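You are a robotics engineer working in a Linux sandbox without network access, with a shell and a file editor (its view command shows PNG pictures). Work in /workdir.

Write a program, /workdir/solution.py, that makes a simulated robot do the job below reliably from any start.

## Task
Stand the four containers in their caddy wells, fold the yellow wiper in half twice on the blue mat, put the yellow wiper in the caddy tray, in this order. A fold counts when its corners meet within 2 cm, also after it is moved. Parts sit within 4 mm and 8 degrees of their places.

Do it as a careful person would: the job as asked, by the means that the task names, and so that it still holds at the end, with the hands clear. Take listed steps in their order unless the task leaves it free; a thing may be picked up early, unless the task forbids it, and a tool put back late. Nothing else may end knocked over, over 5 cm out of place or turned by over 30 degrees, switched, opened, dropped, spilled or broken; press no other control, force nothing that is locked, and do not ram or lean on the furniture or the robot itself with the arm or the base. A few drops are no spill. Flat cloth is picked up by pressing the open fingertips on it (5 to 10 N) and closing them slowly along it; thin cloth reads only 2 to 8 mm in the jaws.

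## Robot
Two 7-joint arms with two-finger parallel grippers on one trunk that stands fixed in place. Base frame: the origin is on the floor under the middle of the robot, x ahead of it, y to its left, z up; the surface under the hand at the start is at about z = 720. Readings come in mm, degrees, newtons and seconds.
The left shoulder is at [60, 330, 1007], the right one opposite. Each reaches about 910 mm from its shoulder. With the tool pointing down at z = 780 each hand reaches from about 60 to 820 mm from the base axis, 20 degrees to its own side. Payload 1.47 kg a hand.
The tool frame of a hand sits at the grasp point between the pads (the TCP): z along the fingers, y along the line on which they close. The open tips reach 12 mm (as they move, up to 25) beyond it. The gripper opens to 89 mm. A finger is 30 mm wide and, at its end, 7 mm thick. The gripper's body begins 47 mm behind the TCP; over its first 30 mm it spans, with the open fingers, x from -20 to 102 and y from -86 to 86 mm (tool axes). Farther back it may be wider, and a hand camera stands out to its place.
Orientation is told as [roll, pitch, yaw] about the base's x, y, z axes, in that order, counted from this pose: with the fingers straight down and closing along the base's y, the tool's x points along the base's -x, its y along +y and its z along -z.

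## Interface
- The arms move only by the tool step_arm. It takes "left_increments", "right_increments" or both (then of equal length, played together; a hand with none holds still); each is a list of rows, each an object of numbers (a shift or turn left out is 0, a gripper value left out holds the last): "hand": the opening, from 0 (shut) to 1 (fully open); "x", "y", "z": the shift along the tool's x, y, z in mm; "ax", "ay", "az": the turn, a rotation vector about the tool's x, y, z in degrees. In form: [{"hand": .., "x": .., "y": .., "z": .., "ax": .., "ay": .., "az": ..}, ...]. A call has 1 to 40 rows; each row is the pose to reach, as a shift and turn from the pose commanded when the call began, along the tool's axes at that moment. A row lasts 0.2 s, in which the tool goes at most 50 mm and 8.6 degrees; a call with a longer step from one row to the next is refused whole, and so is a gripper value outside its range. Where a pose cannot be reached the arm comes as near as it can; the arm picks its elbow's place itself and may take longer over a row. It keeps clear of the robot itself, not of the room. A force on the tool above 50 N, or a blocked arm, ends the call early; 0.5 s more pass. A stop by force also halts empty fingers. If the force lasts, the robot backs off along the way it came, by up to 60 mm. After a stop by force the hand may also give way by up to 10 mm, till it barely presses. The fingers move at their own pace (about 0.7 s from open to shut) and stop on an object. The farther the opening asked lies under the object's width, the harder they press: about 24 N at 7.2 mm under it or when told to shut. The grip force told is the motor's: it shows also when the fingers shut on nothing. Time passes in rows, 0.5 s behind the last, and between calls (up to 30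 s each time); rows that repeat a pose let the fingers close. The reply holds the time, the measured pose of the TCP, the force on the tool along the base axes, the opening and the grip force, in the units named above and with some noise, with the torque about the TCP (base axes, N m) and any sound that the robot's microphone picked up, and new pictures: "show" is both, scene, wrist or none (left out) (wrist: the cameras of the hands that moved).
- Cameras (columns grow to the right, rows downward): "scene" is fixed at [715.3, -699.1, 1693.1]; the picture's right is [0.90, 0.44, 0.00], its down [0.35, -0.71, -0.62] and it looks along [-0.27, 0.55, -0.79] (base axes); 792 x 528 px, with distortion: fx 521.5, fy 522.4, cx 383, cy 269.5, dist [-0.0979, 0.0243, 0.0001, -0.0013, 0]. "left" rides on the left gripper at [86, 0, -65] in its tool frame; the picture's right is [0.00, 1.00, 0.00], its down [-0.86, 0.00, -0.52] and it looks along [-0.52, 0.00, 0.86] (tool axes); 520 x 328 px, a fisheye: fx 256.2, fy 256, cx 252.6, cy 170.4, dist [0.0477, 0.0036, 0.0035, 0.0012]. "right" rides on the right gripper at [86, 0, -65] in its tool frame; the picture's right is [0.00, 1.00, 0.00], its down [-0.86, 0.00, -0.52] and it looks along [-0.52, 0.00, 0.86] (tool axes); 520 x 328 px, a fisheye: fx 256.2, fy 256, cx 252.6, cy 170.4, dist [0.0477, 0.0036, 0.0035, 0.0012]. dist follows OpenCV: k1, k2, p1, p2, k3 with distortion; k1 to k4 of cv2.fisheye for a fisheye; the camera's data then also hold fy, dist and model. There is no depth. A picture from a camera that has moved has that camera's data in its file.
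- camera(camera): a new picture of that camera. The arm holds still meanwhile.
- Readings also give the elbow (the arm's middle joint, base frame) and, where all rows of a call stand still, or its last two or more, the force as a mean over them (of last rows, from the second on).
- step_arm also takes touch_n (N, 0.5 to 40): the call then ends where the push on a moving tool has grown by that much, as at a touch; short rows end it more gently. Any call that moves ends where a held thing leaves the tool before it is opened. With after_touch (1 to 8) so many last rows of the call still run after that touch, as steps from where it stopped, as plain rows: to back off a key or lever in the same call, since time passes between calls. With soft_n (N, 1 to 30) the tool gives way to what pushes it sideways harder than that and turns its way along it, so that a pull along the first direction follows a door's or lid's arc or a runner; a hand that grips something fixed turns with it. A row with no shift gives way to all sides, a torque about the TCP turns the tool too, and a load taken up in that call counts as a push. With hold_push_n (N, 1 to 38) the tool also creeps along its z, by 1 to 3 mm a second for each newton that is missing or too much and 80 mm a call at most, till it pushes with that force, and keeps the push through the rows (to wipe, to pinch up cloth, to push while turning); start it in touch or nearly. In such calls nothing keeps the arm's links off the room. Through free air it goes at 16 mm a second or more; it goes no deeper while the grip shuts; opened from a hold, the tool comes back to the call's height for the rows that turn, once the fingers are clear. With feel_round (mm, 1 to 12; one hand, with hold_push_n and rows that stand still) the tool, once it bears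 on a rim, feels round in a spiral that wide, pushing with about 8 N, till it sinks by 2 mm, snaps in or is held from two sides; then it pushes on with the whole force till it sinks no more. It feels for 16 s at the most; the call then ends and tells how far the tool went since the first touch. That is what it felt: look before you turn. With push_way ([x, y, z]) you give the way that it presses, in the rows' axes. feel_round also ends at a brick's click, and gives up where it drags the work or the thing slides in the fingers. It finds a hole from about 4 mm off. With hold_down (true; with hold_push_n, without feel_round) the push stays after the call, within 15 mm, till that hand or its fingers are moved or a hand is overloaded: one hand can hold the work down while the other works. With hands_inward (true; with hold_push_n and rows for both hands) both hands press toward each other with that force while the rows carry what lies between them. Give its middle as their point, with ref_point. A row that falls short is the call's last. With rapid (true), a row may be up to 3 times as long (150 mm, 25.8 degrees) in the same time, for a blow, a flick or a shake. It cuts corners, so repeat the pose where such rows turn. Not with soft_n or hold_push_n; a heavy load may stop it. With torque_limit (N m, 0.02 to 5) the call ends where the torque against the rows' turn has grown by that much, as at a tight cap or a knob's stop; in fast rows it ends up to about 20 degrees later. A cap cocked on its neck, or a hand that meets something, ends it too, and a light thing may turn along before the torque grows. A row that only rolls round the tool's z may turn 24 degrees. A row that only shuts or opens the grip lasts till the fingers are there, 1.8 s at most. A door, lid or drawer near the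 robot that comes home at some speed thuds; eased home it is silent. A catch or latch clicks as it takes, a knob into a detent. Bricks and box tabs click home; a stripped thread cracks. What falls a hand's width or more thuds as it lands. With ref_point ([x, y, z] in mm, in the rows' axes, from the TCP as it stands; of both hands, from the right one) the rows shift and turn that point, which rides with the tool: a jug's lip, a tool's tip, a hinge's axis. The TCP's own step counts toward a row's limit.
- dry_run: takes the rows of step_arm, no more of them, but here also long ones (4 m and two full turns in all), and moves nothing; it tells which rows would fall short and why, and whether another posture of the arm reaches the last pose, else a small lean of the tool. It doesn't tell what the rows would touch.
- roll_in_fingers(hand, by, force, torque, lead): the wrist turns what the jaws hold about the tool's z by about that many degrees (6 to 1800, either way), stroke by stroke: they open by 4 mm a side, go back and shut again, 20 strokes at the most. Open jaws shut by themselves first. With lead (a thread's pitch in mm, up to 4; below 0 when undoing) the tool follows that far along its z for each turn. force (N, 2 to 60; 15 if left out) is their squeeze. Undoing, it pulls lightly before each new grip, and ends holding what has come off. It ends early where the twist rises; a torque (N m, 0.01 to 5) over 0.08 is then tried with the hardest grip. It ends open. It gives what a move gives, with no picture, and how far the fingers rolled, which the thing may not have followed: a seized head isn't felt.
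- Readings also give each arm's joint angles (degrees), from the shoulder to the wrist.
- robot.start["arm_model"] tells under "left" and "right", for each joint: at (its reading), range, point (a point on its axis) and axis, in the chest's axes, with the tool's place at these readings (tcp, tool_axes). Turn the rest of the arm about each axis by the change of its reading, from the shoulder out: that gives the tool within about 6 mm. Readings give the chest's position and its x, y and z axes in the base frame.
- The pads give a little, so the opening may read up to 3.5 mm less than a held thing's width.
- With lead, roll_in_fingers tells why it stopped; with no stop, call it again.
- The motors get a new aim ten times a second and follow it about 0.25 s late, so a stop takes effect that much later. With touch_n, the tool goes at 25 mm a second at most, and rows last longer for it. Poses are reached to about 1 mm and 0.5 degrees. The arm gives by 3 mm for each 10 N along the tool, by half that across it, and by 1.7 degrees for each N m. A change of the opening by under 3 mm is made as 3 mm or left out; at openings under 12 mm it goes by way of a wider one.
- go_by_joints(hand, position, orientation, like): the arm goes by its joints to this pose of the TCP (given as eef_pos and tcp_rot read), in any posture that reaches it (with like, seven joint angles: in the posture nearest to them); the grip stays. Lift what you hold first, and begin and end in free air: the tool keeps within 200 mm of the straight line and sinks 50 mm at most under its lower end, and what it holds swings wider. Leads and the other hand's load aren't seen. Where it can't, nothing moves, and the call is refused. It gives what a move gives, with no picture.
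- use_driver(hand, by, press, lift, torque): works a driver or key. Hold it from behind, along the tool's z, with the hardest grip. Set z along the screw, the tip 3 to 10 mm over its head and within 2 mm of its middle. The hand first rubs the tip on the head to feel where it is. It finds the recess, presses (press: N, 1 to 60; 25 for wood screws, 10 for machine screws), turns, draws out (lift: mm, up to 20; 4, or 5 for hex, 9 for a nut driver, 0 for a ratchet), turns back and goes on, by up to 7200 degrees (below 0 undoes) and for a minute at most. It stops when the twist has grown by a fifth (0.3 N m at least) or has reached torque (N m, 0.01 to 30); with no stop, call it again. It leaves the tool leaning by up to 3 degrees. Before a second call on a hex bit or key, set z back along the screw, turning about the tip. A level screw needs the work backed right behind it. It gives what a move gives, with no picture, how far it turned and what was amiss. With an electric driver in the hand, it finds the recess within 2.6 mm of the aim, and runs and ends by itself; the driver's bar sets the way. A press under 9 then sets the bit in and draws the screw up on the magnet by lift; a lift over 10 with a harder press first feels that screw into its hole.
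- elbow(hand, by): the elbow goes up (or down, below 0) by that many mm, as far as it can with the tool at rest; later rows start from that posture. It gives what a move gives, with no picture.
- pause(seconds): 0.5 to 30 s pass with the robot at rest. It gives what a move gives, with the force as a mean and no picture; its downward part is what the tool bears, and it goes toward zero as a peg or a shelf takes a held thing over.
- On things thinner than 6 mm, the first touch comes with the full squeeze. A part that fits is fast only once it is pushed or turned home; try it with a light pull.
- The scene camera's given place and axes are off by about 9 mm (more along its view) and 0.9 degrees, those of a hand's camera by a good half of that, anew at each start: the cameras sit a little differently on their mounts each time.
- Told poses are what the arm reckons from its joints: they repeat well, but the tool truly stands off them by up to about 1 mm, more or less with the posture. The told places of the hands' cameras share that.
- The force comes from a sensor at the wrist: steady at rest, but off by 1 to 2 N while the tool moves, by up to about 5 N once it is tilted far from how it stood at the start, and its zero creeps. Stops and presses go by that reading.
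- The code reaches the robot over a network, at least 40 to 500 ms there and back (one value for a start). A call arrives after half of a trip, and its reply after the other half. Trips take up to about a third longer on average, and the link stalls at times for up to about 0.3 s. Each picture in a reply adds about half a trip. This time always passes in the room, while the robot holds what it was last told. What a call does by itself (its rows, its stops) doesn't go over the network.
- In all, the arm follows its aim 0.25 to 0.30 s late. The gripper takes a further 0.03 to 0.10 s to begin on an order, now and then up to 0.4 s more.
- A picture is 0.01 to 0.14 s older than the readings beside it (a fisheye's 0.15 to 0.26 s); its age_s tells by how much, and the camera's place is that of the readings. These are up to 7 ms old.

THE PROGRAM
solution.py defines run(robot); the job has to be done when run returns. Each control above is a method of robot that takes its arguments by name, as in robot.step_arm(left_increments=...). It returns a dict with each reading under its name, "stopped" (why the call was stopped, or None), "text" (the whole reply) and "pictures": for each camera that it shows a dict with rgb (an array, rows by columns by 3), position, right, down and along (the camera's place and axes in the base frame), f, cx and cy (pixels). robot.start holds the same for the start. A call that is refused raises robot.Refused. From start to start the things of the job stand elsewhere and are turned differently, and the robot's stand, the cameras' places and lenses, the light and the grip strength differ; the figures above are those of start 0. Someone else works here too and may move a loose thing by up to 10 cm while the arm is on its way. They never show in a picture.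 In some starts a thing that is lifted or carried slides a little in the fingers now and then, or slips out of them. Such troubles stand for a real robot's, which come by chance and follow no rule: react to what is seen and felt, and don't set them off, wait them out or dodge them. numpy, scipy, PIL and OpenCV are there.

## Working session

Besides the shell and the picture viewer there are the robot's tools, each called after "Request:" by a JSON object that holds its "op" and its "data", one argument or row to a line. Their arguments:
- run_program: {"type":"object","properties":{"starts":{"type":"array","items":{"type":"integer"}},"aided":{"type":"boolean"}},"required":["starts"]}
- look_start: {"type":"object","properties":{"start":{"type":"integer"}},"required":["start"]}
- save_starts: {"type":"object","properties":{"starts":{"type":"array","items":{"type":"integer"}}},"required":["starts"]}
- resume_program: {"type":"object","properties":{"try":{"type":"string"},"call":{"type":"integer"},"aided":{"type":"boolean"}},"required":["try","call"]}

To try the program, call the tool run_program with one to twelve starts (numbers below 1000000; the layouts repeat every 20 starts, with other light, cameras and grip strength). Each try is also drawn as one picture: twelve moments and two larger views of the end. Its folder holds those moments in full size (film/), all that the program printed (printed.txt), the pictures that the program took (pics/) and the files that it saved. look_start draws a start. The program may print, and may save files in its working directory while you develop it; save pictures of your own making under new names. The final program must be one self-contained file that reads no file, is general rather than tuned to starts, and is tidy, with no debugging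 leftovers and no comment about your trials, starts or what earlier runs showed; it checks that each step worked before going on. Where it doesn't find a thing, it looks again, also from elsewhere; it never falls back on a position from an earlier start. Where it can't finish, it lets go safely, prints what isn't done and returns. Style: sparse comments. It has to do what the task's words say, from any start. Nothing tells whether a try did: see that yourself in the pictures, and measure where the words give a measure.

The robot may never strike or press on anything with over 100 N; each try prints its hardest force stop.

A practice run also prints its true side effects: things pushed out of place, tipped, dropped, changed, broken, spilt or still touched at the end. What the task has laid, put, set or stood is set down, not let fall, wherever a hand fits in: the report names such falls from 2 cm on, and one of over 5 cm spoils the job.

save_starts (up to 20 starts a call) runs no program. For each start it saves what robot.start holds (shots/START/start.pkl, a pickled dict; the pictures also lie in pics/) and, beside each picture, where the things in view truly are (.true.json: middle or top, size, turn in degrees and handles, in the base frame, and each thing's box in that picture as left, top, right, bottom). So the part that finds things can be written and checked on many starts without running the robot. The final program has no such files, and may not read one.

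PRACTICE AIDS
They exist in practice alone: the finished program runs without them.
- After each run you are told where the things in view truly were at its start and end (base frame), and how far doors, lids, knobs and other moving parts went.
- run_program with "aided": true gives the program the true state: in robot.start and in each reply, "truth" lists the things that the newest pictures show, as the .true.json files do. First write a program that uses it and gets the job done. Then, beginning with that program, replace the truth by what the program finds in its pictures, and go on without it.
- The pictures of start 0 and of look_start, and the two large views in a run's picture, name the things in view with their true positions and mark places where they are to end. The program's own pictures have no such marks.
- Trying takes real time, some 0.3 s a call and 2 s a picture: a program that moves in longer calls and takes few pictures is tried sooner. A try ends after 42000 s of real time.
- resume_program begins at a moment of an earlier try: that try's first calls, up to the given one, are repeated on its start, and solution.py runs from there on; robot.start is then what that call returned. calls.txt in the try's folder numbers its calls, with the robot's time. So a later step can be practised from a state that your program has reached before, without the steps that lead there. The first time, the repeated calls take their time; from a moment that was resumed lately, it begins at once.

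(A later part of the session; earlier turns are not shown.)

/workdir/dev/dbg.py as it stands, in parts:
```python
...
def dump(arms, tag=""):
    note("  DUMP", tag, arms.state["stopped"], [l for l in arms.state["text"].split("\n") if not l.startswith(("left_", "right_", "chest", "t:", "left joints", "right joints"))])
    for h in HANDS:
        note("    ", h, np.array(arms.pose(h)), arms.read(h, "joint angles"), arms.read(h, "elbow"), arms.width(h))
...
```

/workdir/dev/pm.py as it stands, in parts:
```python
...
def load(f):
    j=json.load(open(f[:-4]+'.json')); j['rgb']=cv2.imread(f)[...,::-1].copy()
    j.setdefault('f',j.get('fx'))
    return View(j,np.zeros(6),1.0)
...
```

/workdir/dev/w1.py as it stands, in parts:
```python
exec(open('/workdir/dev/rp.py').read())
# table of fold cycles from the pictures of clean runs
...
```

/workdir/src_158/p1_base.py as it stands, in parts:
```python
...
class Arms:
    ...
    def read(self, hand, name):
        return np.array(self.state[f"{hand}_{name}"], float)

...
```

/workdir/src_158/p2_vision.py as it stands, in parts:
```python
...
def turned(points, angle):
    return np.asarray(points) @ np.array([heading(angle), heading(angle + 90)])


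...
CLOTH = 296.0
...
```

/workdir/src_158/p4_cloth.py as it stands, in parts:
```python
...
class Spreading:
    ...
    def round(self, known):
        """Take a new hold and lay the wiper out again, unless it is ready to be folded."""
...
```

```bash
cd /workdir; sed -n '/^class Containers/,$p' src/p3_bench.py
```

```text
class Containers:
    """Stands the containers in their wells; what only the left hand reaches is first set down for the right."""

    def __init__(self, bench):
        self.bench, self.arms = bench, bench.arms
        self.gripped, self.slid = None, 0
        self.tries = dict.fromkeys(CONTAINERS, 0)
        self.lost = {c for c in CONTAINERS if c not in bench.standing}
        self.raised_at = {h: np.zeros((0, 2)) for h in HANDS}

    @staticmethod
    def opening(container):
        return min(2 * container.radius + 24, JAW_SPAN)

    def gaps(self, grasps, container):
        """The gap that the open hand keeps in each grasp. A low rim may be under the fingertips, not between them."""
        bench, opening = self.bench, self.opening(container)
        obstacles = bench.obstacles(container)
        tall, every = (bench.clearance(grasps, opening, obstacles[obstacles[:, 2] > z]) for z in (WELL_TOP, 0))
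        takes_rim = bench.clearance(grasps, opening - 28, obstacles[obstacles[:, 2] == TRAY_TOP]) == 0
        return np.minimum(tall, np.where(takes_rim, -8, every + 3))

    def best_grasp(self, hand, container, spot, prefer):
        """The pose and clearance of the best grasp at a spot, or None where the hand does not reach."""
        poses = [Pose(*spot, MAT_Z + container.grasp, yaw) for yaw in np.arange(0, 360, 10.0)]
        poses = [p for p in poses if reachable(hand, p, turn=140) and reachable(hand, p._replace(z=TRAVEL_Z))]
        if not poses:
            return None
        gaps = self.gaps(poses, container)
        best = np.argmax(np.minimum(gaps, 22) - 0.02 * np.abs(wrap(np.array([p.yaw for p in poses]) - prefer)))
        return poses[best], gaps[best]

    def choose_hand(self, container):
        """The right hand where it has a good grasp, else the hand with the better one."""
        spot = self.bench.standing[container]
        grasps = {h: self.best_grasp(h, container, spot, 270 if h == "right" else 180) for h in HANDS}
        options = [(min(g[1], 10) + (h == "right"), h) for h, g in grasps.items() if g]
        return max(options, default=(-100, "left"))

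    def urgency(self, container):
        """Those that can be grasped come first, and of them the ones that stand in the way of the others."""
        bench, ease = self.bench, 5.5
        if container in bench.propped:
            ease = 8
        elif container in bench.standing:
            ease = min(self.choose_hand(container)[0], 6) - bench.standing[container][1] / 2000
        elif container in bench.lying and norm(bench.lying[container][0] - bench.caddy[:2]) < 280:
            ease = 6.5
        return ease - self.tries[container] // 2

    def view_of(self, spot, yaw):
        """A view from beside a spot, by a hand that gets there."""
        spot = np.minimum(spot, [self.bench.middle + 150, np.inf])
        options = [(h, view_pose(spot - 80 * heading(a), 330, a)) for a in (yaw, 180, 240, 120) for h in HANDS]
        hand, pose = max(options, key=lambda o: min(reach_margin(*o), 30, 150 - abs(wrist_turn(*o)))
                         + 5 * (o[1].yaw == yaw) + SIDE[o[0]] * spot[1] / 1000)
        self.arms.park([OTHER[hand]])
        return self.bench.look_from({hand: within_reach(hand, pose)})[hand]

    def search(self, container):
        """Look for a container from more and more places, and from nearer by at whatever resembles it."""
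        bench = self.bench
        bench.propped.pop(container, None)
        last, tries = bench.standing.pop(container, bench.lying.pop(container, [(0, 300)])[0]), self.tries[container]
        yaws, least = np.roll([180, 250, 110], tries // 2), 0.73 if tries % 4 < 3 else 0.6
        for yaw, y in itertools.product(yaws, sorted((300, 60, -300, 500, -150), key=lambda y: abs(y - last[1]))):
            view = self.view_of(np.array([bench.middle - 40, y]), yaw)
            if self.is_seated(view, container):
                bench.seated.add(container)
                return
            spot, fit = max(find_upright([view], container, [bench.middle + 30, y], (250, 400)),
                            find_lying([view], container, [bench.middle + 30, y], (240, 330))[::2], key=lambda f: f[1])
            if fit > 0.5:
                views = [view, self.view_of(spot, 235 if yaw == 180 else 180)]
                if tries % 4 < 3 and bench.from_wells(spot) < 140:
                    around = [bench.look_at_caddy((130, y), 180 + y) for y in (90, -90)]
                    if all(self.is_seated(v, container) for v in around):
                        bench.seated.add(container)
                    if container in bench.seated or bench.note_propped(around + views[1:], container):
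                        return
                if (bench.note_lying(views, container, spot)
                        or bench.note_containers(views, [container], spot, 130, least)):
                    return
        self.tries[container] += 2
        raise Trouble(f"the {container.name} was not found")

    def is_seated(self, view, container):
        well = self.bench.well(container)
        spot, fit = find_upright([view], container._replace(bands=container.bands[1:]), well, 12, CADDY_FLOOR)
        note("  seated?", container.name, spot - well, round(fit, 2))  #D
        return norm(spot - well) < min(9, 30 * (fit - 0.55))

    def aim(self, hand, container):
        """Bring the open hand over the container, looking again on the way; gives the grasp."""
        bench, arms = self.bench, self.arms
        arms.park([OTHER[hand]])
        for _ in range(4):
            known = bench.standing[container]
            prefer = (270 if hand == "right" else 180) + (0, -60, 40, -110)[self.tries[container] % 4]
            plan = self.best_grasp(hand, container, known, prefer)
            if not plan:
                break
            grasp = plan[0]
            arms.rise([hand], TRAVEL_Z)
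            arms.go({hand: grasp._replace(z=TRAVEL_Z)}, opening=JAW_SPAN, rest=2, speed=240)
            view = bench.look(hand)
            for other, spot in list(bench.standing.items()):
                if other is not container and norm(spot - known) < 220:
                    bench.note_containers([view], [other], spot, 110, least=0.85)
            spot, fit = find_upright([view], container, known, 120, bench.ground(known))
            note("  over", container.name, spot, round(fit, 2), off(container, spot))  #D
            if fit < (0.35 if norm(spot - known) < 8 else 0.6):
                break
            bench.standing[container] = spot
            if norm(spot - known) > 12:
                continue
            grasp = grasp._replace(x=spot[0], y=spot[1])
            gap = bench.clearance([grasp], self.opening(container), bench.obstacles(container))[0]
            if gap < min(4, plan[1] - 3):
                continue
            arms.go({hand: grasp._replace(z=MAT_Z + container.height + 30)}, opening=self.opening(container), rest=2)
            near = bench.look(hand)
            spot, fit = find_upright([near], container, grasp[:2], 16, bench.ground(known))
            note("  near", container.name, spot, round(fit, 2), off(container, spot), "yaw", grasp.yaw, "gap", gap)  #D
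            if norm(spot - grasp[:2]) < (8 if fit > 0.6 else 4) and fit > 0.35:
                bench.standing[container] = spot
                return grasp._replace(x=spot[0], y=spot[1])
        raise Trouble(f"the {container.name} is not where it was seen")

    def holds(self, hand, container):
        return abs(self.arms.width(hand) - 2 * container.radius + 2) < 4.5

    def bands(self, hand, container):
        """The colours down the near side of the held container, 1 mm apart."""
        position, axes = self.arms.frame(hand)
        ring = container.radius * heading(np.arange(-30, 31, 10)).T
        depths = np.arange(container.height) + container.grasp - container.height
        view = self.bench.look(hand)
        return np.log(view.sample(view.rgb, position + np.array([lift(ring, d) for d in depths]) @ axes.T).mean(1) + 15)

    def sag(self, hand, container):
        """How far the container has slid down in the fingers since they took it."""
        now, count = self.bands(hand, container), container.height - 50
        changes = [now[shift:shift + count] - self.gripped[:count] for shift in range(46)]
        sag = np.argmin([np.abs(change - change.mean(0)).mean() for change in changes])
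        note("  sag", sag)  #D
        return sag

    def close_on(self, hand, container, grasp):
        if self.arms.move({hand: grasp}, speed=25, touch_n=5):
            raise Trouble(f"the hand met something over the {container.name}")
        self.arms.grip([hand], 2 * container.radius - 9)
        note("  grip", hand, self.arms.width(hand), self.arms.read(hand, "gripper_force"), self.arms.read(hand, "force"))  #D
        if not self.holds(hand, container):
            raise Trouble(f"the {container.name} is not in the fingers")
        self.gripped, self.slid = self.bands(hand, container), 0

    def pick(self, hand, container):
        grasp = self.aim(hand, container)
        self.arms.go({hand: grasp._replace(z=self.arms.pose(hand).z)})
        self.close_on(hand, container, grasp)

    def route(self, hand, container, goal, heights):
        """The lowest and shortest clear way to a pose over the goal, as poses to pass."""
        start, obstacles = self.arms.pose(hand), self.bench.obstacles(container)
        load = container._replace(grasp=container.grasp + self.slid)
        yaws = np.array([start.yaw, wound(hand, goal).yaw])
        ends = np.array([start[:2], goal[:2]])
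        half = 180, np.ptp(ends[:, 1]) / 2 + 120
        vias = plane_grid([self.bench.middle, ends[:, 1].mean()], half, 30.0).reshape(-1, 2)
        vias = np.vstack([ends.mean(0), vias[np.argsort(norm(vias - ends[0]) + norm(vias - ends[1]))[:280]]])
        for levels in sorted(itertools.combinations_with_replacement(heights + load.grasp, 2), key=max):
            first, last = (Pose(*p, z, yaw) for p, z, yaw in zip(ends, levels, yaws))
            if not (reachable(hand, first, 4) and reachable(hand, last, 4)):
                continue
            tight = self.bench.clearance([first, last], 2 * container.radius, obstacles, load).min()
            for via, turn in itertools.product(vias, (0.5, 1, 0)):
                corners = first, Pose(*via, last.z, first.yaw + turn * (last.yaw - first.yaw)), last
                poses = np.vstack([np.linspace(a, b, 16) for a, b in zip(corners, corners[1:])])
                if reachable(hand, corners[1], 4) and self.bench.clearance(
                        poses, 2 * container.radius, obstacles, load).min() > np.clip(tight - 2, 3, 14):
                    return corners
        raise Trouble(f"there is no clear way for the {container.name}")

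    def carry(self, hand, container, goal, heights):
        way = self.route(hand, container, goal, heights)
        note("  route", np.round(way).tolist())  #D
        for pose, speed in zip(way, (80, 160, 160)):
            self.arms.go({hand: pose}, speed=speed)
            self.bench.standing[container] = np.array(pose[:2])
            if not self.holds(hand, container) or pose is way[0] and self.sag(hand, container) > self.slid + 12:
                raise Trouble(f"the {container.name} slipped")
        self.slid = self.sag(hand, container)

    def free_spot(self, hand, container):
        """A clear place on the mat, near the hand, where the right hand can take the container."""
        bench, here = self.bench, np.array(self.arms.pose(hand)[:2])
        obstacles = bench.obstacles(container)
        spots = plane_grid([bench.middle - 30, 0], (135, 330), 15.0).reshape(-1, 2)
        room = norm(spots[:, None] - obstacles[:, :2]).min(1) - container.radius
        room[bench.in_tray(spots)] = 0
        cost = norm(spots - here) + 0.5 * spots[:, 1] + 8 * np.maximum(70 - room, 0)
        for k in np.argsort(cost):
            taken = self.best_grasp("right", container, spots[k], 270) if room[k] > 20 else None
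            if taken and taken[1] > 15 and reach_margin("right", taken[0]._replace(z=TRAVEL_Z)) > 30:
                put = self.best_grasp(hand, container, spots[k], self.arms.pose(hand).yaw)
                if put and put[1] > 15:
                    return put[0]
        raise Trouble("there is no free place on the mat")

    def let_go(self, hand, container):
        self.arms.grip([hand], self.opening(container) - 8)
        self.arms.rise([hand], TRAVEL_Z, speed=150)

    def set_down(self, hand, container, heights):
        goal = self.free_spot(hand, container)
        self.carry(hand, container, goal, heights)
        if self.arms.pose(hand).z > goal.z + self.slid + 50:
            self.arms.move({hand: goal._replace(z=goal.z + self.slid + 45)}, speed=100)
        self.arms.feel_down(hand, goal.z - 12, 3)
        note("  set", bool(self.arms.state["stopped"]), self.arms.pose(hand).z - goal.z, self.arms.read(hand, "force"))  #D
        self.let_go(hand, container)

    def seat_pose(self, container):
        bench = self.bench
        poses = [Pose(*bench.well(container), CADDY_FLOOR + container.grasp, bench.caddy[2] + yaw) for yaw in (270, 90)]
        gaps = bench.clearance(poses, self.opening(container) - 8, bench.obstacles(container))
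        return poses[int(gaps[0] < min(gaps[1], 8))]

    def insert(self, container):
        """Lower the held container into its well; tells whether it went down to the floor."""
        arms = self.arms
        for _ in range(3):
            caddy, seat = self.bench.caddy, self.seat_pose(container)
            self.carry("right", container, seat, OVER_WELLS)
            if self.slid > 4:
                return False
            arms.go({"right": seat._replace(z=seat.z + 55)}, speed=100, rest=2)
            if not self.bench.check_caddy(self.bench.look("right")):
                return False
            if self.bench.caddy is caddy:
                break
        arms.feel_down("right", seat.z + 36, 3, 25)
        arms.move({"right": seat._replace(z=arms.pose("right").z)})
        arms.move({"right": seat._replace(z=seat.z - 5)}, speed=14, touch_n=4)
        note("  down", bool(arms.state["stopped"]), np.array(arms.pose("right")) - seat, arms.read("right", "force"))  #D
        for radius in (4, 8, None):
            if not self.holds("right", container):
                raise Trouble(f"the {container.name} slipped")
            short = arms.pose("right").z - seat.z
            if short < 14 or short - self.sag("right", container) < 14:
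                return True
            if radius:
                arms.send({"right": [{"z": 0.0}] * 2}, hold_push_n=8, feel_round=radius)
                note("  feel", np.array(arms.pose("right")) - seat, arms.state["text"][-300:])  #D
        return False

    def raising(self, container, middle, angle):
        """Poses that take a lying container with a slanted hand, turn it upright and set it down."""
        ground = self.bench.ground(middle)
        length = min(0.57 * container.height, 62) + 31 - container.radius
        take = Pose(*(middle + heading(angle) * (length - container.height / 2)), ground + 31, angle, 45)
        high, put = take._replace(z=ground + length + 30), take._replace(z=ground + length, pitch=-45)
        return [take, high, high._replace(pitch=0), high._replace(pitch=-45), put]

    def raisers(self, container, middle, angle, slack=0):
        """The hands that can stand a container up from this place, and have not tried that twice before."""
        bench, poses = self.bench, self.raising(container, middle, angle)
        hands = [h for h in HANDS if np.sum(norm(self.raised_at[h] - middle) < 40 + slack) < 2
                 and all(reachable(h, p, 30 + slack, 125 - slack / 2) for p in poses + [poses[0]._replace(z=TRAVEL_Z)])]
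        has_room = (hands and not bench.in_tray(middle, -60 - slack)
                    and bench.on_mat(np.array(poses[0][:2]), 40 + slack)
                    and min(wrist(p)[0] for p in poses) > 200 + slack
                    and bench.clearance(poses, JAW_SPAN, bench.obstacles(container)).min() > 15 + slack)
        return sorted(hands, key=lambda h: -min(reach_margin(h, p) for p in poses)) if has_room else []

    def lying_grasps(self, container):
        """The hands and poses that take a lying container from above and the gaps that they keep, the best first."""
        bench, options = self.bench, []
        (middle, angle), (foot, axis) = bench.lying[container], bench.rest(container)
        lengths = np.minimum(container.height / 2 + np.array([0, -20, 20]), container.body - 15)
        shifts = (0, -12, 12) if bench.in_tray(middle, -45) and container not in bench.propped else (0,)
        for hand, length, shift, turn, lean in itertools.product(HANDS, lengths, shifts, (0, 180), (0, -25, 25)):
            x, y, z = foot + length * axis + lift(shift * heading(angle + 90), 0)
            pose = Pose(x, y, max(z + 3, bench.ground(middle) + 28), angle + turn)
            pose = within_reach(hand, tilted(pose, lean * heading(angle)), 178)
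            if reachable(hand, pose, 0) and abs(pose.roll) < 17 and abs(pose.pitch) < 30 and wrist(pose)[0] > 170:
                options.append((hand, pose._replace(z=pose.z + 0.4 * abs(pose.roll) + 0.27 * abs(pose.pitch))))
        gaps = self.gaps([p for _, p in options], container) if options else []
        if max(gaps, default=-100) < -45:
            raise Trouble(f"the {container.name} lies out of reach")
        ease = [0.02 * min(reach_margin(h, p), 150) - abs(p.roll) - 0.3 * abs(p.pitch)
                - 0.15 * norm(fingertips(p)[:2] - middle) for h, p in options]
        order = np.argsort(-np.minimum(gaps, 15) - ease)
        return [(*options[k], gaps[k]) for k in order if gaps[k] > min(max(gaps), 5) - 10]

    def leaning_grasp(self, container):
        """The right hand's pose along the axis of a container at the wells, and the gap that it keeps."""
        foot, axis = self.bench.rest(container)
        lean = -np.degrees(np.arccos(axis[2])) * unit(axis[:2])
        point = foot + container.grasp * axis
        poses = [Pose(*point, *tilted(Pose(0, 0, 0, yaw), lean)[3:]) for yaw in range(0, 360, 10)]
        poses = [p for p in poses if reachable("right", p, turn=130)]
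        if not poses:
            raise Trouble(f"the {container.name} leans out of reach")
        gaps = self.gaps(poses, container)
        best = np.argmax(np.minimum(gaps, 22) - [0.2 * abs(p.roll) + 0.02 * abs(wrist_turn("right", p)) for p in poses])
        return poses[best], gaps[best]

    def lift_out(self, container):
        """Draw a container that stands or leans at the wells out along its axis, and stand it on the mat."""
        bench, arms = self.bench, self.arms
        grasp, axis = self.leaning_grasp(container)[0], bench.rest(container)[1]
        back = Pose(*(grasp[:3] + 60 * axis), *grasp[3:])
        over = within_reach("right", back._replace(z=HIGH_TRAVEL_Z))
        arms.park(["left"])
        arms.rise(["right"], HIGH_TRAVEL_Z)
        for pose in (over, within_reach("right", back)):
            arms.go({"right": pose}, speed=150, opening=self.opening(container))
        self.close_on("right", container, grasp)
        bench.seated.discard(container)
        bench.propped.pop(container, None)
        bench.standing[container] = np.array(over[:2])
        if axis is not UP:
            for pose in (within_reach("right", back), over, over._replace(x=min(over.x, 740), pitch=0, roll=0)):
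                arms.go({"right": pose}, speed=80)
        self.set_down("right", container, OVER_WELLS)

    def look_at_lying(self, container):
        """Look at a lying container till two looks agree: from over it, or from beside it if that keeps failing."""
        bench, views = self.bench, []
        for yaw in (180, 235, 120):
            (middle, angle), (hand, grasp, _) = bench.lying[container], self.lying_grasps(container)[0]
            if self.tries[container] % 4 < 3:
                over = within_reach(hand, grasp._replace(x=min(grasp.x, bench.middle + 170), z=TRAVEL_Z))
                self.arms.park([OTHER[hand]])
                views.append(bench.look_from({hand: over})[hand])
            else:
                views.append(self.view_of(middle, yaw))
            if not bench.note_lying(views[-2:], container, middle):
                break
            seen, heads = bench.lying[container]
            if norm(seen - middle) < 18 and abs(wrap(heads - angle)) < 15:
                return
        raise Trouble(f"the {container.name} does not lie where it was seen")

    def is_hemmed_in(self, container):
        if container in self.bench.lying:
            return self.lying_grasps(container)[0][2] < 2
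        return container in self.bench.propped and self.leaning_grasp(container)[1] < 2

    def clear_round(self, container):
        """Take those containers out of their wells again that keep the hand from a fallen one."""
        bench = self.bench
        foot, axis = bench.rest(container)
        distances = {c: norm(bench.well(c) - (foot + axis * container.height / 2)[:2]) for c in bench.seated}
        for other in sorted(distances, key=distances.get):
            if distances[other] < 125 and self.is_hemmed_in(container):
                note("  CLEAR", other.name, distances[other])  #D
                self.lift_out(other)
                self.search(container)

    def take_lying(self, hand, container, grasp):
        self.arms.park([OTHER[hand]])
        self.arms.rise([hand], grasp.z + 150)
        self.arms.go({hand: within_reach(hand, grasp._replace(z=grasp.z + 150))}, opening=self.opening(container))
        self.arms.go({hand: grasp._replace(z=grasp.z + 70)}, speed=120)
        self.arms.feel_down(hand, grasp.z, 5, 25)
        self.arms.grip([hand], 2 * container.radius - 9)
        if not self.holds(hand, container):
            raise Trouble(f"the {container.name} is not in the fingers")

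    def lay_for_raising(self, container):
        """Move a lying container to where a slanted hand has room for it."""
        bench, grasps = self.bench, self.lying_grasps(container)[:12]
        middle, angle = bench.lying[container]
        spots = plane_grid([bench.middle, 0], (150, 510), 20.0).reshape(-1, 2)
        room = norm(spots[:, None] - bench.obstacles(container)[:, :2]).min(1)
        cost = norm(spots - middle) + 12 * np.maximum(95 - room, 0) + 2 * np.abs(spots[:, 0] - bench.middle)
        spots = [spots[k] for k in np.argsort(cost) if room[k] > 60]
        tilt = np.degrees(np.arcsin(bench.rest(container)[1][2]))
        for (hand, grasp, _), slack, spot, heads in itertools.product(grasps, (10, 0), spots, (90, 270, 135, 225, 180)):
            pitch = np.clip(grasp.pitch + tilt * heading(grasp.yaw - angle)[0], -30, 30)
            goal = Pose(*(spot + turned(grasp[:2] - middle, heads - angle)), grasp.z + MAT_Z - bench.ground(middle),
                        grasp.yaw + heads - angle, pitch, grasp.roll)
            if (reachable(hand, goal) and reachable(hand, goal._replace(z=TRAVEL_Z))
                    and self.raisers(container, spot, heads, slack)
                    and bench.clearance([goal], JAW_SPAN, bench.obstacles(container))[0] > 15):
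                break
        else:
            raise Trouble(f"there is no room to stand the {container.name} up")
        note("  LAY", hand, np.array(grasp), _, np.array(goal), slack)  #D
        self.take_lying(hand, container, grasp)
        high = grasp.z + 150
        for pose in (self.arms.pose(hand)._replace(z=high), goal._replace(z=high), goal._replace(z=goal.z + 25)):
            self.arms.go({hand: within_reach(hand, pose, 170)}, speed=130)
        self.arms.feel_down(hand, MAT_Z + 24, 3)
        self.let_go(hand, container)
        bench.propped.pop(container, None)
        bench.lying[container] = spot, heads

    def stand_up(self, container):
        bench, arms = self.bench, self.arms
        if container in bench.propped:
            self.lay_for_raising(container)
        for _ in range(3):
            self.look_at_lying(container)
            if hands := self.raisers(container, *bench.lying[container]):
                break
            self.lay_for_raising(container)
        else:
            raise Trouble(f"the {container.name} cannot be stood up")
        hand = hands[0]
        self.raised_at[hand] = np.vstack([self.raised_at[hand], bench.lying[container][0]])
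        take, *turn, put = self.raising(container, *bench.lying[container])
        self.take_lying(hand, container, take)
        for pose in turn:
            arms.go({hand: pose}, speed=80)
        arms.feel_down(hand, put.z - 10, 3)
        arms.grip([hand], self.opening(container))
        arms.move({hand: Pose(*(put[:2] - 60 * heading(put.yaw)), put.z + 60, *put[3:])}, speed=80)
        arms.park([hand])
        del bench.lying[container]
        bench.standing[container] = put[:2] + (31 - container.radius) * heading(put.yaw)

    def stand(self, container):
        bench = self.bench
        if container in bench.propped:
            self.lift_out(container)
        if self.choose_hand(container)[1] == "left":
            self.pick("left", container)
            self.set_down("left", container, OVER_MAT)
        self.pick("right", container)
        if self.insert(container):
            self.let_go("right", container)
            bench.standing.pop(container)
            bench.seated.add(container)
        else:
            note("TROUBLE not inserted", container.name)  #D
            self.set_down("right", container, OVER_WELLS)
        # Feeling for the well may have dragged the caddy along.
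        if norm(self.arms.pose("right")[:2] - bench.well(container)) > 2.5:
            bench.look_at_caddy()

    def confirm(self):
        """Look at the wells, from a second side too where a container does not show."""
        bench = self.bench
        doubtful = set(bench.seated)
        for spot, yaw in (((0, 10), 270), ((20, -40), 90), ((190, 0), 180)):
            view = bench.look_at_caddy(spot, yaw)
            doubtful = {c for c in doubtful if not self.is_seated(view, c)}
            if not doubtful:
                break
        bench.seated -= doubtful

    def empty_hands(self):
        """Set down what a hand still holds, where it is, and come clear."""
        arms = self.arms
        for hand in HANDS:
            if arms.width(hand) > 15 and arms.read(hand, "gripper_force") > 5:
                arms.feel_down(hand, MAT_Z + 28, 3, 25)
            arms.grip([hand], min(arms.width(hand) + 18, JAW_SPAN))
        arms.rise(HANDS, TRAVEL_Z, speed=100)

    def run(self):
        bench, tries = self.bench, self.tries
        while True:
            left = [c for c in CONTAINERS if c not in bench.seated and tries[c] < CONTAINER_TRIES]
            if not left:
                self.confirm()
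                self.lost = {c for c in CONTAINERS if c not in bench.seated and tries[c] < CONTAINER_TRIES}
                if not self.lost:
                    return
                continue
            container = left[0]
            try:
                for container in [c for c in left if c in self.lost]:
                    self.search(container)
                    self.lost.remove(container)
                container = max(left, key=self.urgency)
                note("STAND", container.name, self.arms.state["t"])  #D
                self.clear_round(container)
                if container in bench.lying:
                    self.stand_up(container)
                if container in bench.standing:
                    self.stand(container)
                tries[container] += 1
            except SETBACKS as trouble:
                note("TROUBLE", str(trouble)[:90], np.array(self.arms.pose("left")), np.array(self.arms.pose("right")), self.arms.state["t"])  #D
                print(f"Looking for the {container.name} again, since {trouble}.")
                tries[container] += 1
                self.lost.update(left if tries[container] % 3 == 0 else [container])
                self.empty_hands()
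                self.arms.park(HANDS)
```

```bash
cd /workdir; cat > dev/w2.py <<'E'
exec(open('/workdir/dev/rp.py').read())
rows=[]
for d in sorted(glob.glob('/workdir/runs/15[18]_*/seq.pkl')):
    seq=pickle.load(open(d,'rb')); d=os.path.dirname(d); V=None
    for a,b,c in zip(seq,seq[1:],seq[2:]):
        if not (a and b and c) or a['area']<60000 or not(35000<b['area']<50000) or abs(b['turn']-12)>6 or abs(b['size'][0]-296)>25 or b['call'][0]-a['call'][0]>50: continue
        flaw=np.abs((np.abs(turned(b['pts']-b['mid'],-b['turn']))-b['size']/2).max(1)).max()
        ok=np.all(np.abs(b['size']-[CLOTH,CLOTH/2-2])<=8) and flaw<=8
        rows.append(dict(d=d,flat=a,strip=b,packet=c if ok else None,flaw=flaw))
        print(d[-12:].replace('_start','/'),'t%5d'%b['call'][1],'call %4d'%b['call'][0],'f1 %2d'%(b['call'][0]-a['call'][0]),b['mid'].round(),'%.1f'%b['turn'],b['size'],'flaw %4.1f'%flaw,'| f2 %2d calls %3d s'%(c['call'][0]-b['call'][0],c['call'][1]-b['call'][1]) if ok else '', c['size'] if ok else '', c['area'] if ok else '')
pickle.dump(rows,open('/tmp/cyc.pkl','wb'))
E
python3 dev/w2.py
```

```text
151/200 t  584 call  306 f1 13 [451.  85.] 12.1 [296. 147.] flaw  2.1 | f2 20 calls  58 s [153.5 148. ] 22680
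151/200 t  843 call  416 f1 12 [452.  87.] 10.7 [298. 145.] flaw  5.9 | f2 11 calls  35 s [161.  154.5] 23684
151/200 t 1353 call  637 f1 15 [451.  85.] 11.8 [298.  146.5] flaw  3.6 | f2 12 calls  39 s [147.5 149. ] 21970
151/201 t  369 call  202 f1 12 [403.  39.] 12.1 [297.  146.5] flaw  3.8 | f2 13 calls  35 s [151.  148.5] 22434
151/202 t 1000 call  471 f1 12 [506.  63.] 12.6 [298. 141.] flaw  7.5 | f2 27 calls  75 s [164.5 151. ] 24555
151/202 t 1363 call  627 f1 12 [498.  59.] 11.5 [302.5 146.5] flaw 14.1   
151/202 t 2094 call  941 f1 22 [501.  60.] 12.1 [296. 147.] flaw  2.9 | f2 12 calls  42 s [149.5 147.5] 22064
151/202 t 4245 call 1913 f1 14 [498.  59.] 12.3 [297. 146.] flaw  5.9 | f2 13 calls  38 s [149.5 149. ] 22279
151/202 t 4632 call 2071 f1 13 [502.  60.] 12.3 [298. 146.] flaw  3.6 | f2 11 calls  37 s [147.5 149.5] 21712
151/202 t 5240 call 2333 f1 12 [501.  62.] 12.2 [296. 147.] flaw  2.6 | f2 11 calls  38 s [149. 148.] 21952
151/202 t 5539 call 2451 f1 12 [500.  60.] 12.1 [297. 146.] flaw  3.5 | f2 28 calls  82 s [160.5 153. ] 23532
151/203 t  612 call  334 f1 12 [448.  36.] 12.3 [298. 146.] flaw  2.3 | f2 13 calls  42 s [150.  150.5] 22575
151/203 t 1075 call  544 f1 21 [445.  35.] 13.4 [296.5 146. ] flaw  5.3 | f2 12 calls  39 s [148.  148.5] 21822
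151/203 t 1355 call  667 f1 22 [450.  39.] 12.6 [296. 147.] flaw  4.0 | f2 14 calls  40 s [154.5 148. ] 22713
151/203 t 1683 call  810 f1 21 [449.  38.] 12.4 [297.5 145.5] flaw  3.3 | f2 11 calls  33 s [151.  148.5] 22398
151/203 t 2299 call 1096 f1 13 [448.  38.] 12.0 [294.  146.5] flaw  3.3 | f2 21 calls  63 s [144.5 148.5] 21608
151/204 t  997 call  527 f1 12 [449. 138.] 12.0 [298. 146.] flaw  4.8 | f2 12 calls  35 s [149.5 149.5] 22448
151/205 t  500 call  250 f1 12 [451.  38.] 12.1 [296.5 147. ] flaw  2.6 | f2 12 calls  37 s [153.  149.5] 22839
151/208 t  909 call  463 f1 12 [402.  85.] 12.2 [299. 145.] flaw  5.5 | f2 21 calls  58 s [150.5 148.5] 22477
151/212 t  650 call  362 f1 12 [550. 111.] 12.2 [295.5 145.5] flaw  3.2 | f2 11 calls  32 s [149.5 148. ] 22288
151/212 t 2138 call 1077 f1 25 [549. 111.] 11.9 [295.5 146. ] flaw  3.6 | f2 14 calls  42 s [148. 152.] 22379
151/212 t 2480 call 1235 f1 15 [551. 113.] 14.1 [297.5 144.5] flaw 10.1   
151/212 t 3186 call 1589 f1 13 [551. 108.] 11.4 [295.5 146.5] flaw  5.7 | f2 12 calls  39 s [155.5 147.5] 22634
151/212 t 4777 call 2362 f1 13 [549. 117.] 10.3 [301.5 146.5] flaw 10.8   
151/212 t 5082 call 2504 f1 12 [547. 109.] 13.0 [295.5 144.5] flaw  3.1 | f2 12 calls  38 s [145.  150.5] 21879
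151/212 t 5323 call 2611 f1 13 [557. 110.] 11.5 [296.5 142.5] flaw  5.6 | f2 20 calls  65 s [144.  158.5] 22190
151/213 t 1848 call  917 f1 22 [601. 162.] 12.2 [295.  144.5] flaw  2.7 | f2 12 calls  39 s [149. 147.] 22097
151/214 t  653 call  345 f1 15 [403. 135.] 12.3 [295.  146.5] flaw  2.6 | f2 12 calls  37 s [148. 149.] 21810
151/217 t  704 call  328 f1 14 [502.  60.] 12.4 [295. 146.] flaw  2.0 | f2 12 calls  41 s [149.  147.5] 22055
151/219 t  478 call  229 f1 13 [398.  37.] 12.3 [293.5 146.5] flaw  5.1 | f2 12 calls  36 s [145.5 147. ] 21589
151/219 t 1201 call  529 f1 12 [396.  38.] 12.0 [297.  146.5] flaw  5.3 | f2 29 calls  89 s [152.5 157.5] 23531
151/219 t 1536 call  654 f1 23 [397.  39.] 11.9 [294.  145.5] flaw  3.5 | f2 12 calls  36 s [148.  147.5] 21658
151/219 t 2093 call  885 f1 12 [396.  37.] 11.8 [294. 146.] flaw  2.7 | f2 12 calls  36 s [144.5 146.5] 21402
151/219 t 2480 call 1045 f1 13 [398.  38.] 12.3 [297. 147.] flaw  3.3 | f2 12 calls  42 s [150.5 150. ] 22561
151/219 t 3130 call 1323 f1 12 [398.  38.] 12.4 [295. 146.] flaw  2.6 | f2 13 calls  39 s [148.5 148.5] 22093
158/300 t  786 call  436 f1 15 [451.  86.] 12.1 [297. 145.] flaw  2.1 | f2 28 calls  80 s [151. 149.] 22655
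158/300 t 1123 call  576 f1 12 [448.  84.] 12.9 [295.5 146.5] flaw  8.0   
158/300 t 1562 call  775 f1 14 [449.  85.] 12.0 [296.5 145. ] flaw  7.0 | f2 11 calls  34 s [148.5 147.5] 22030
158/300 t 1987 call  958 f1 14 [450.  88.] 12.2 [298.  143.5] flaw  5.5 | f2 11 calls  32 s [148. 146.] 21752
158/300 t 4166 call 1970 f1 12 [451.  85.] 12.6 [298.5 146. ] flaw  3.1 | f2 20 calls  54 s [150.  146.5] 22138
158/302 t 1183 call  609 f1 12 [501.  63.] 11.7 [297.5 144.5] flaw  4.1 | f2 27 calls  68 s [153.5 154.5] 23360
158/302 t 1837 call  916 f1 12 [502.  61.] 12.6 [295. 146.] flaw  3.8 | f2 12 calls  38 s [150.5 150. ] 22716
158/306 t  375 call  192 f1 12 [400.  37.] 12.0 [296.5 146. ] flaw  2.8 | f2 21 calls  55 s [153.5 153. ] 23251
158/306 t  728 call  339 f1 12 [401.  37.] 11.9 [296.  146.5] flaw  2.4 | f2 12 calls  34 s [151. 151.] 22730
158/307 t  638 call  311 f1 12 [448.  37.] 12.1 [295.  146.5] flaw  2.5 | f2 28 calls  77 s [181.5 162.5] 27480
158/307 t 2348 call 1089 f1 12 [450.  36.] 11.3 [297. 146.] flaw  3.4 | f2 27 calls  81 s [156.  151.5] 23393
158/307 t 3675 call 1668 f1 14 [450.  37.] 12.0 [297. 146.] flaw  2.6 | f2 30 calls  84 s [170. 160.] 25853
158/307 t 4606 call 2055 f1 12 [450.  36.] 12.0 [297.  145.5] flaw  3.4 | f2 21 calls  62 s [149.  149.5] 22418
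158/309 t 1870 call  879 f1 12 [450.  86.] 12.2 [296. 147.] flaw  2.3 | f2 13 calls  41 s [156.5 153.5] 23479
158/309 t 2995 call 1399 f1 13 [452.  86.] 11.1 [297.5 145.5] flaw  4.4 | f2 11 calls  35 s [150.  149.5] 22267
158/309 t 3347 call 1549 f1 12 [451.  87.] 12.1 [296.5 147. ] flaw  2.4 | f2 28 calls  94 s [154.5 154.5] 23680
158/309 t 4929 call 2280 f1 14 [444.  85.] 12.5 [297.5 145.5] flaw  8.4   
158/309 t 5235 call 2412 f1 12 [451.  87.] 12.1 [295.  145.5] flaw  3.4 | f2 31 calls  81 s [147.5 148. ] 21741
158/309 t 5578 call 2557 f1 12 [450.  87.] 12.3 [294.5 147. ] flaw  2.9 | f2 13 calls  39 s [139.5 144.5] 20360
158/309 t 5947 call 2707 f1 13 [449.  87.] 11.9 [294.  146.5] flaw  3.1 | f2 11 calls  41 s [147. 150.] 21542
158/309 t 6225 call 2824 f1 12 [451.  86.] 12.3 [294.5 146. ] flaw  3.0 | f2 13 calls  42 s [156.5 152.5] 23479
158/310 t  421 call  219 f1 13 [453.  37.] 12.0 [295.  145.5] flaw  3.5 | f2 13 calls  43 s [148.5 148. ] 21920
158/310 t 1222 call  565 f1 12 [451.  38.] 12.0 [295.  146.5] flaw  3.2 | f2 13 calls  41 s [154.5 148.5] 22710
158/310 t 2971 call 1368 f1 12 [450.  39.] 12.3 [295.5 146.5] flaw  3.3 | f2 13 calls  40 s [153.  147.5] 22561
158/310 t 5160 call 2327 f1 12 [448.  37.] 13.1 [295.5 145.5] flaw  7.9 | f2  5 calls  11 s [296.  145.5] 43217
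158/310 t 5423 call 2437 f1 12 [451.  37.] 11.6 [296.  147.5] flaw  3.5 | f2 12 calls  41 s [148.  148.5] 22029
158/310 t 6131 call 2742 f1 12 [450.  37.] 12.3 [295.5 147. ] flaw  4.2 | f2 13 calls  40 s [156.5 149. ] 22750
158/311 t  479 call  220 f1 12 [402.  36.] 11.9 [296.5 146.5] flaw  3.3 | f2 31 calls  96 s [154.5 158.5] 23511
158/311 t 1067 call  444 f1 12 [402.  36.] 11.7 [299.5 146.5] flaw  7.9 | f2 29 calls  90 s [170.  148.5] 23790
158/311 t 2336 call  973 f1 12 [400.  37.] 11.7 [294.5 146.5] flaw  3.4 | f2 28 calls  85 s [153.5 154.5] 23555
158/311 t 3168 call 1284 f1 13 [401.  34.] 12.6 [295.5 147. ] flaw  3.9 | f2 13 calls  44 s [138.  152.5] 21202
158/312 t 1124 call  584 f1 12 [552. 113.] 11.7 [296.5 145.5] flaw  3.0 | f2 12 calls  42 s [152. 153.] 22899
158/312 t 2394 call 1143 f1 12 [548. 113.] 12.8 [298. 153.] flaw 10.3   
158/312 t 2613 call 1236 f1 13 [552. 114.] 12.2 [295. 145.] flaw  3.8 | f2 28 calls  75 s [151. 149.] 22635
158/312 t 2988 call 1389 f1 12 [555. 109.] 10.9 [298.  146.5] flaw  5.5 | f2 28 calls  77 s [166.5 154.5] 24445
158/312 t 3244 call 1499 f1 13 [553. 112.] 11.8 [299.  146.5] flaw  4.7 | f2 27 calls  71 s [157.  153.5] 23586
158/312 t 3511 call 1617 f1 13 [552. 110.] 12.2 [295. 146.] flaw  2.7 | f2 12 calls  40 s [151. 148.] 22203
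158/312 t 4131 call 1882 f1 13 [551. 112.] 11.6 [299.5 147.5] flaw  6.4 | f2 32 calls  90 s [162.5 153.5] 24360
158/312 t 5495 call 2490 f1 13 [553. 112.] 11.6 [295.5 146. ] flaw  3.6 | f2 29 calls  85 s [147.5 147.5] 21762
158/313 t  411 call  219 f1 13 [602. 160.] 11.2 [297.  146.5] flaw  3.7 | f2 12 calls  40 s [151. 148.] 22406
158/315 t 1558 call  780 f1 12 [446.  38.] 11.8 [296.5 148.5] flaw  3.9 | f2 29 calls  80 s [163.  154.5] 24378
158/315 t 2044 call  995 f1 12 [449.  37.] 12.2 [297.  146.5] flaw  3.5 | f2 11 calls  35 s [141. 151.] 21304
158/315 t 2452 call 1167 f1 12 [450.  38.] 12.1 [299.5 146. ] flaw  2.3 | f2 27 calls  77 s [159.  151.5] 23815
158/315 t 2989 call 1392 f1 12 [449.  39.] 11.9 [299. 148.] flaw  3.0 | f2 11 calls  35 s [151. 149.] 22516
158/315 t 3948 call 1833 f1 12 [448.  39.] 12.0 [295.5 146.5] flaw  2.5 | f2 12 calls  39 s [154.  154.5] 23075
158/315 t 4257 call 1966 f1 12 [449.  39.] 12.0 [297.5 145.5] flaw  3.2 | f2 11 calls  35 s [152.5 154.5] 23071
158/315 t 4679 call 2151 f1 13 [449.  38.] 11.8 [299.  147.5] flaw  5.8 | f2 12 calls  38 s [150.  149.5] 22557
158/315 t 5598 call 2597 f1 12 [448.  37.] 12.0 [298.  147.5] flaw  5.2 | f2 28 calls  72 s [160.  146.5] 23164
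158/315 t 6166 call 2843 f1 13 [452.  38.] 10.6 [296.5 141. ] flaw  5.3 | f2 29 calls  76 s [151.5 157.5] 23081
158/316 t  573 call  278 f1 13 [407.  88.] 11.6 [296.  144.5] flaw  5.6 | f2 13 calls  48 s [148.5 149.5] 22045
```

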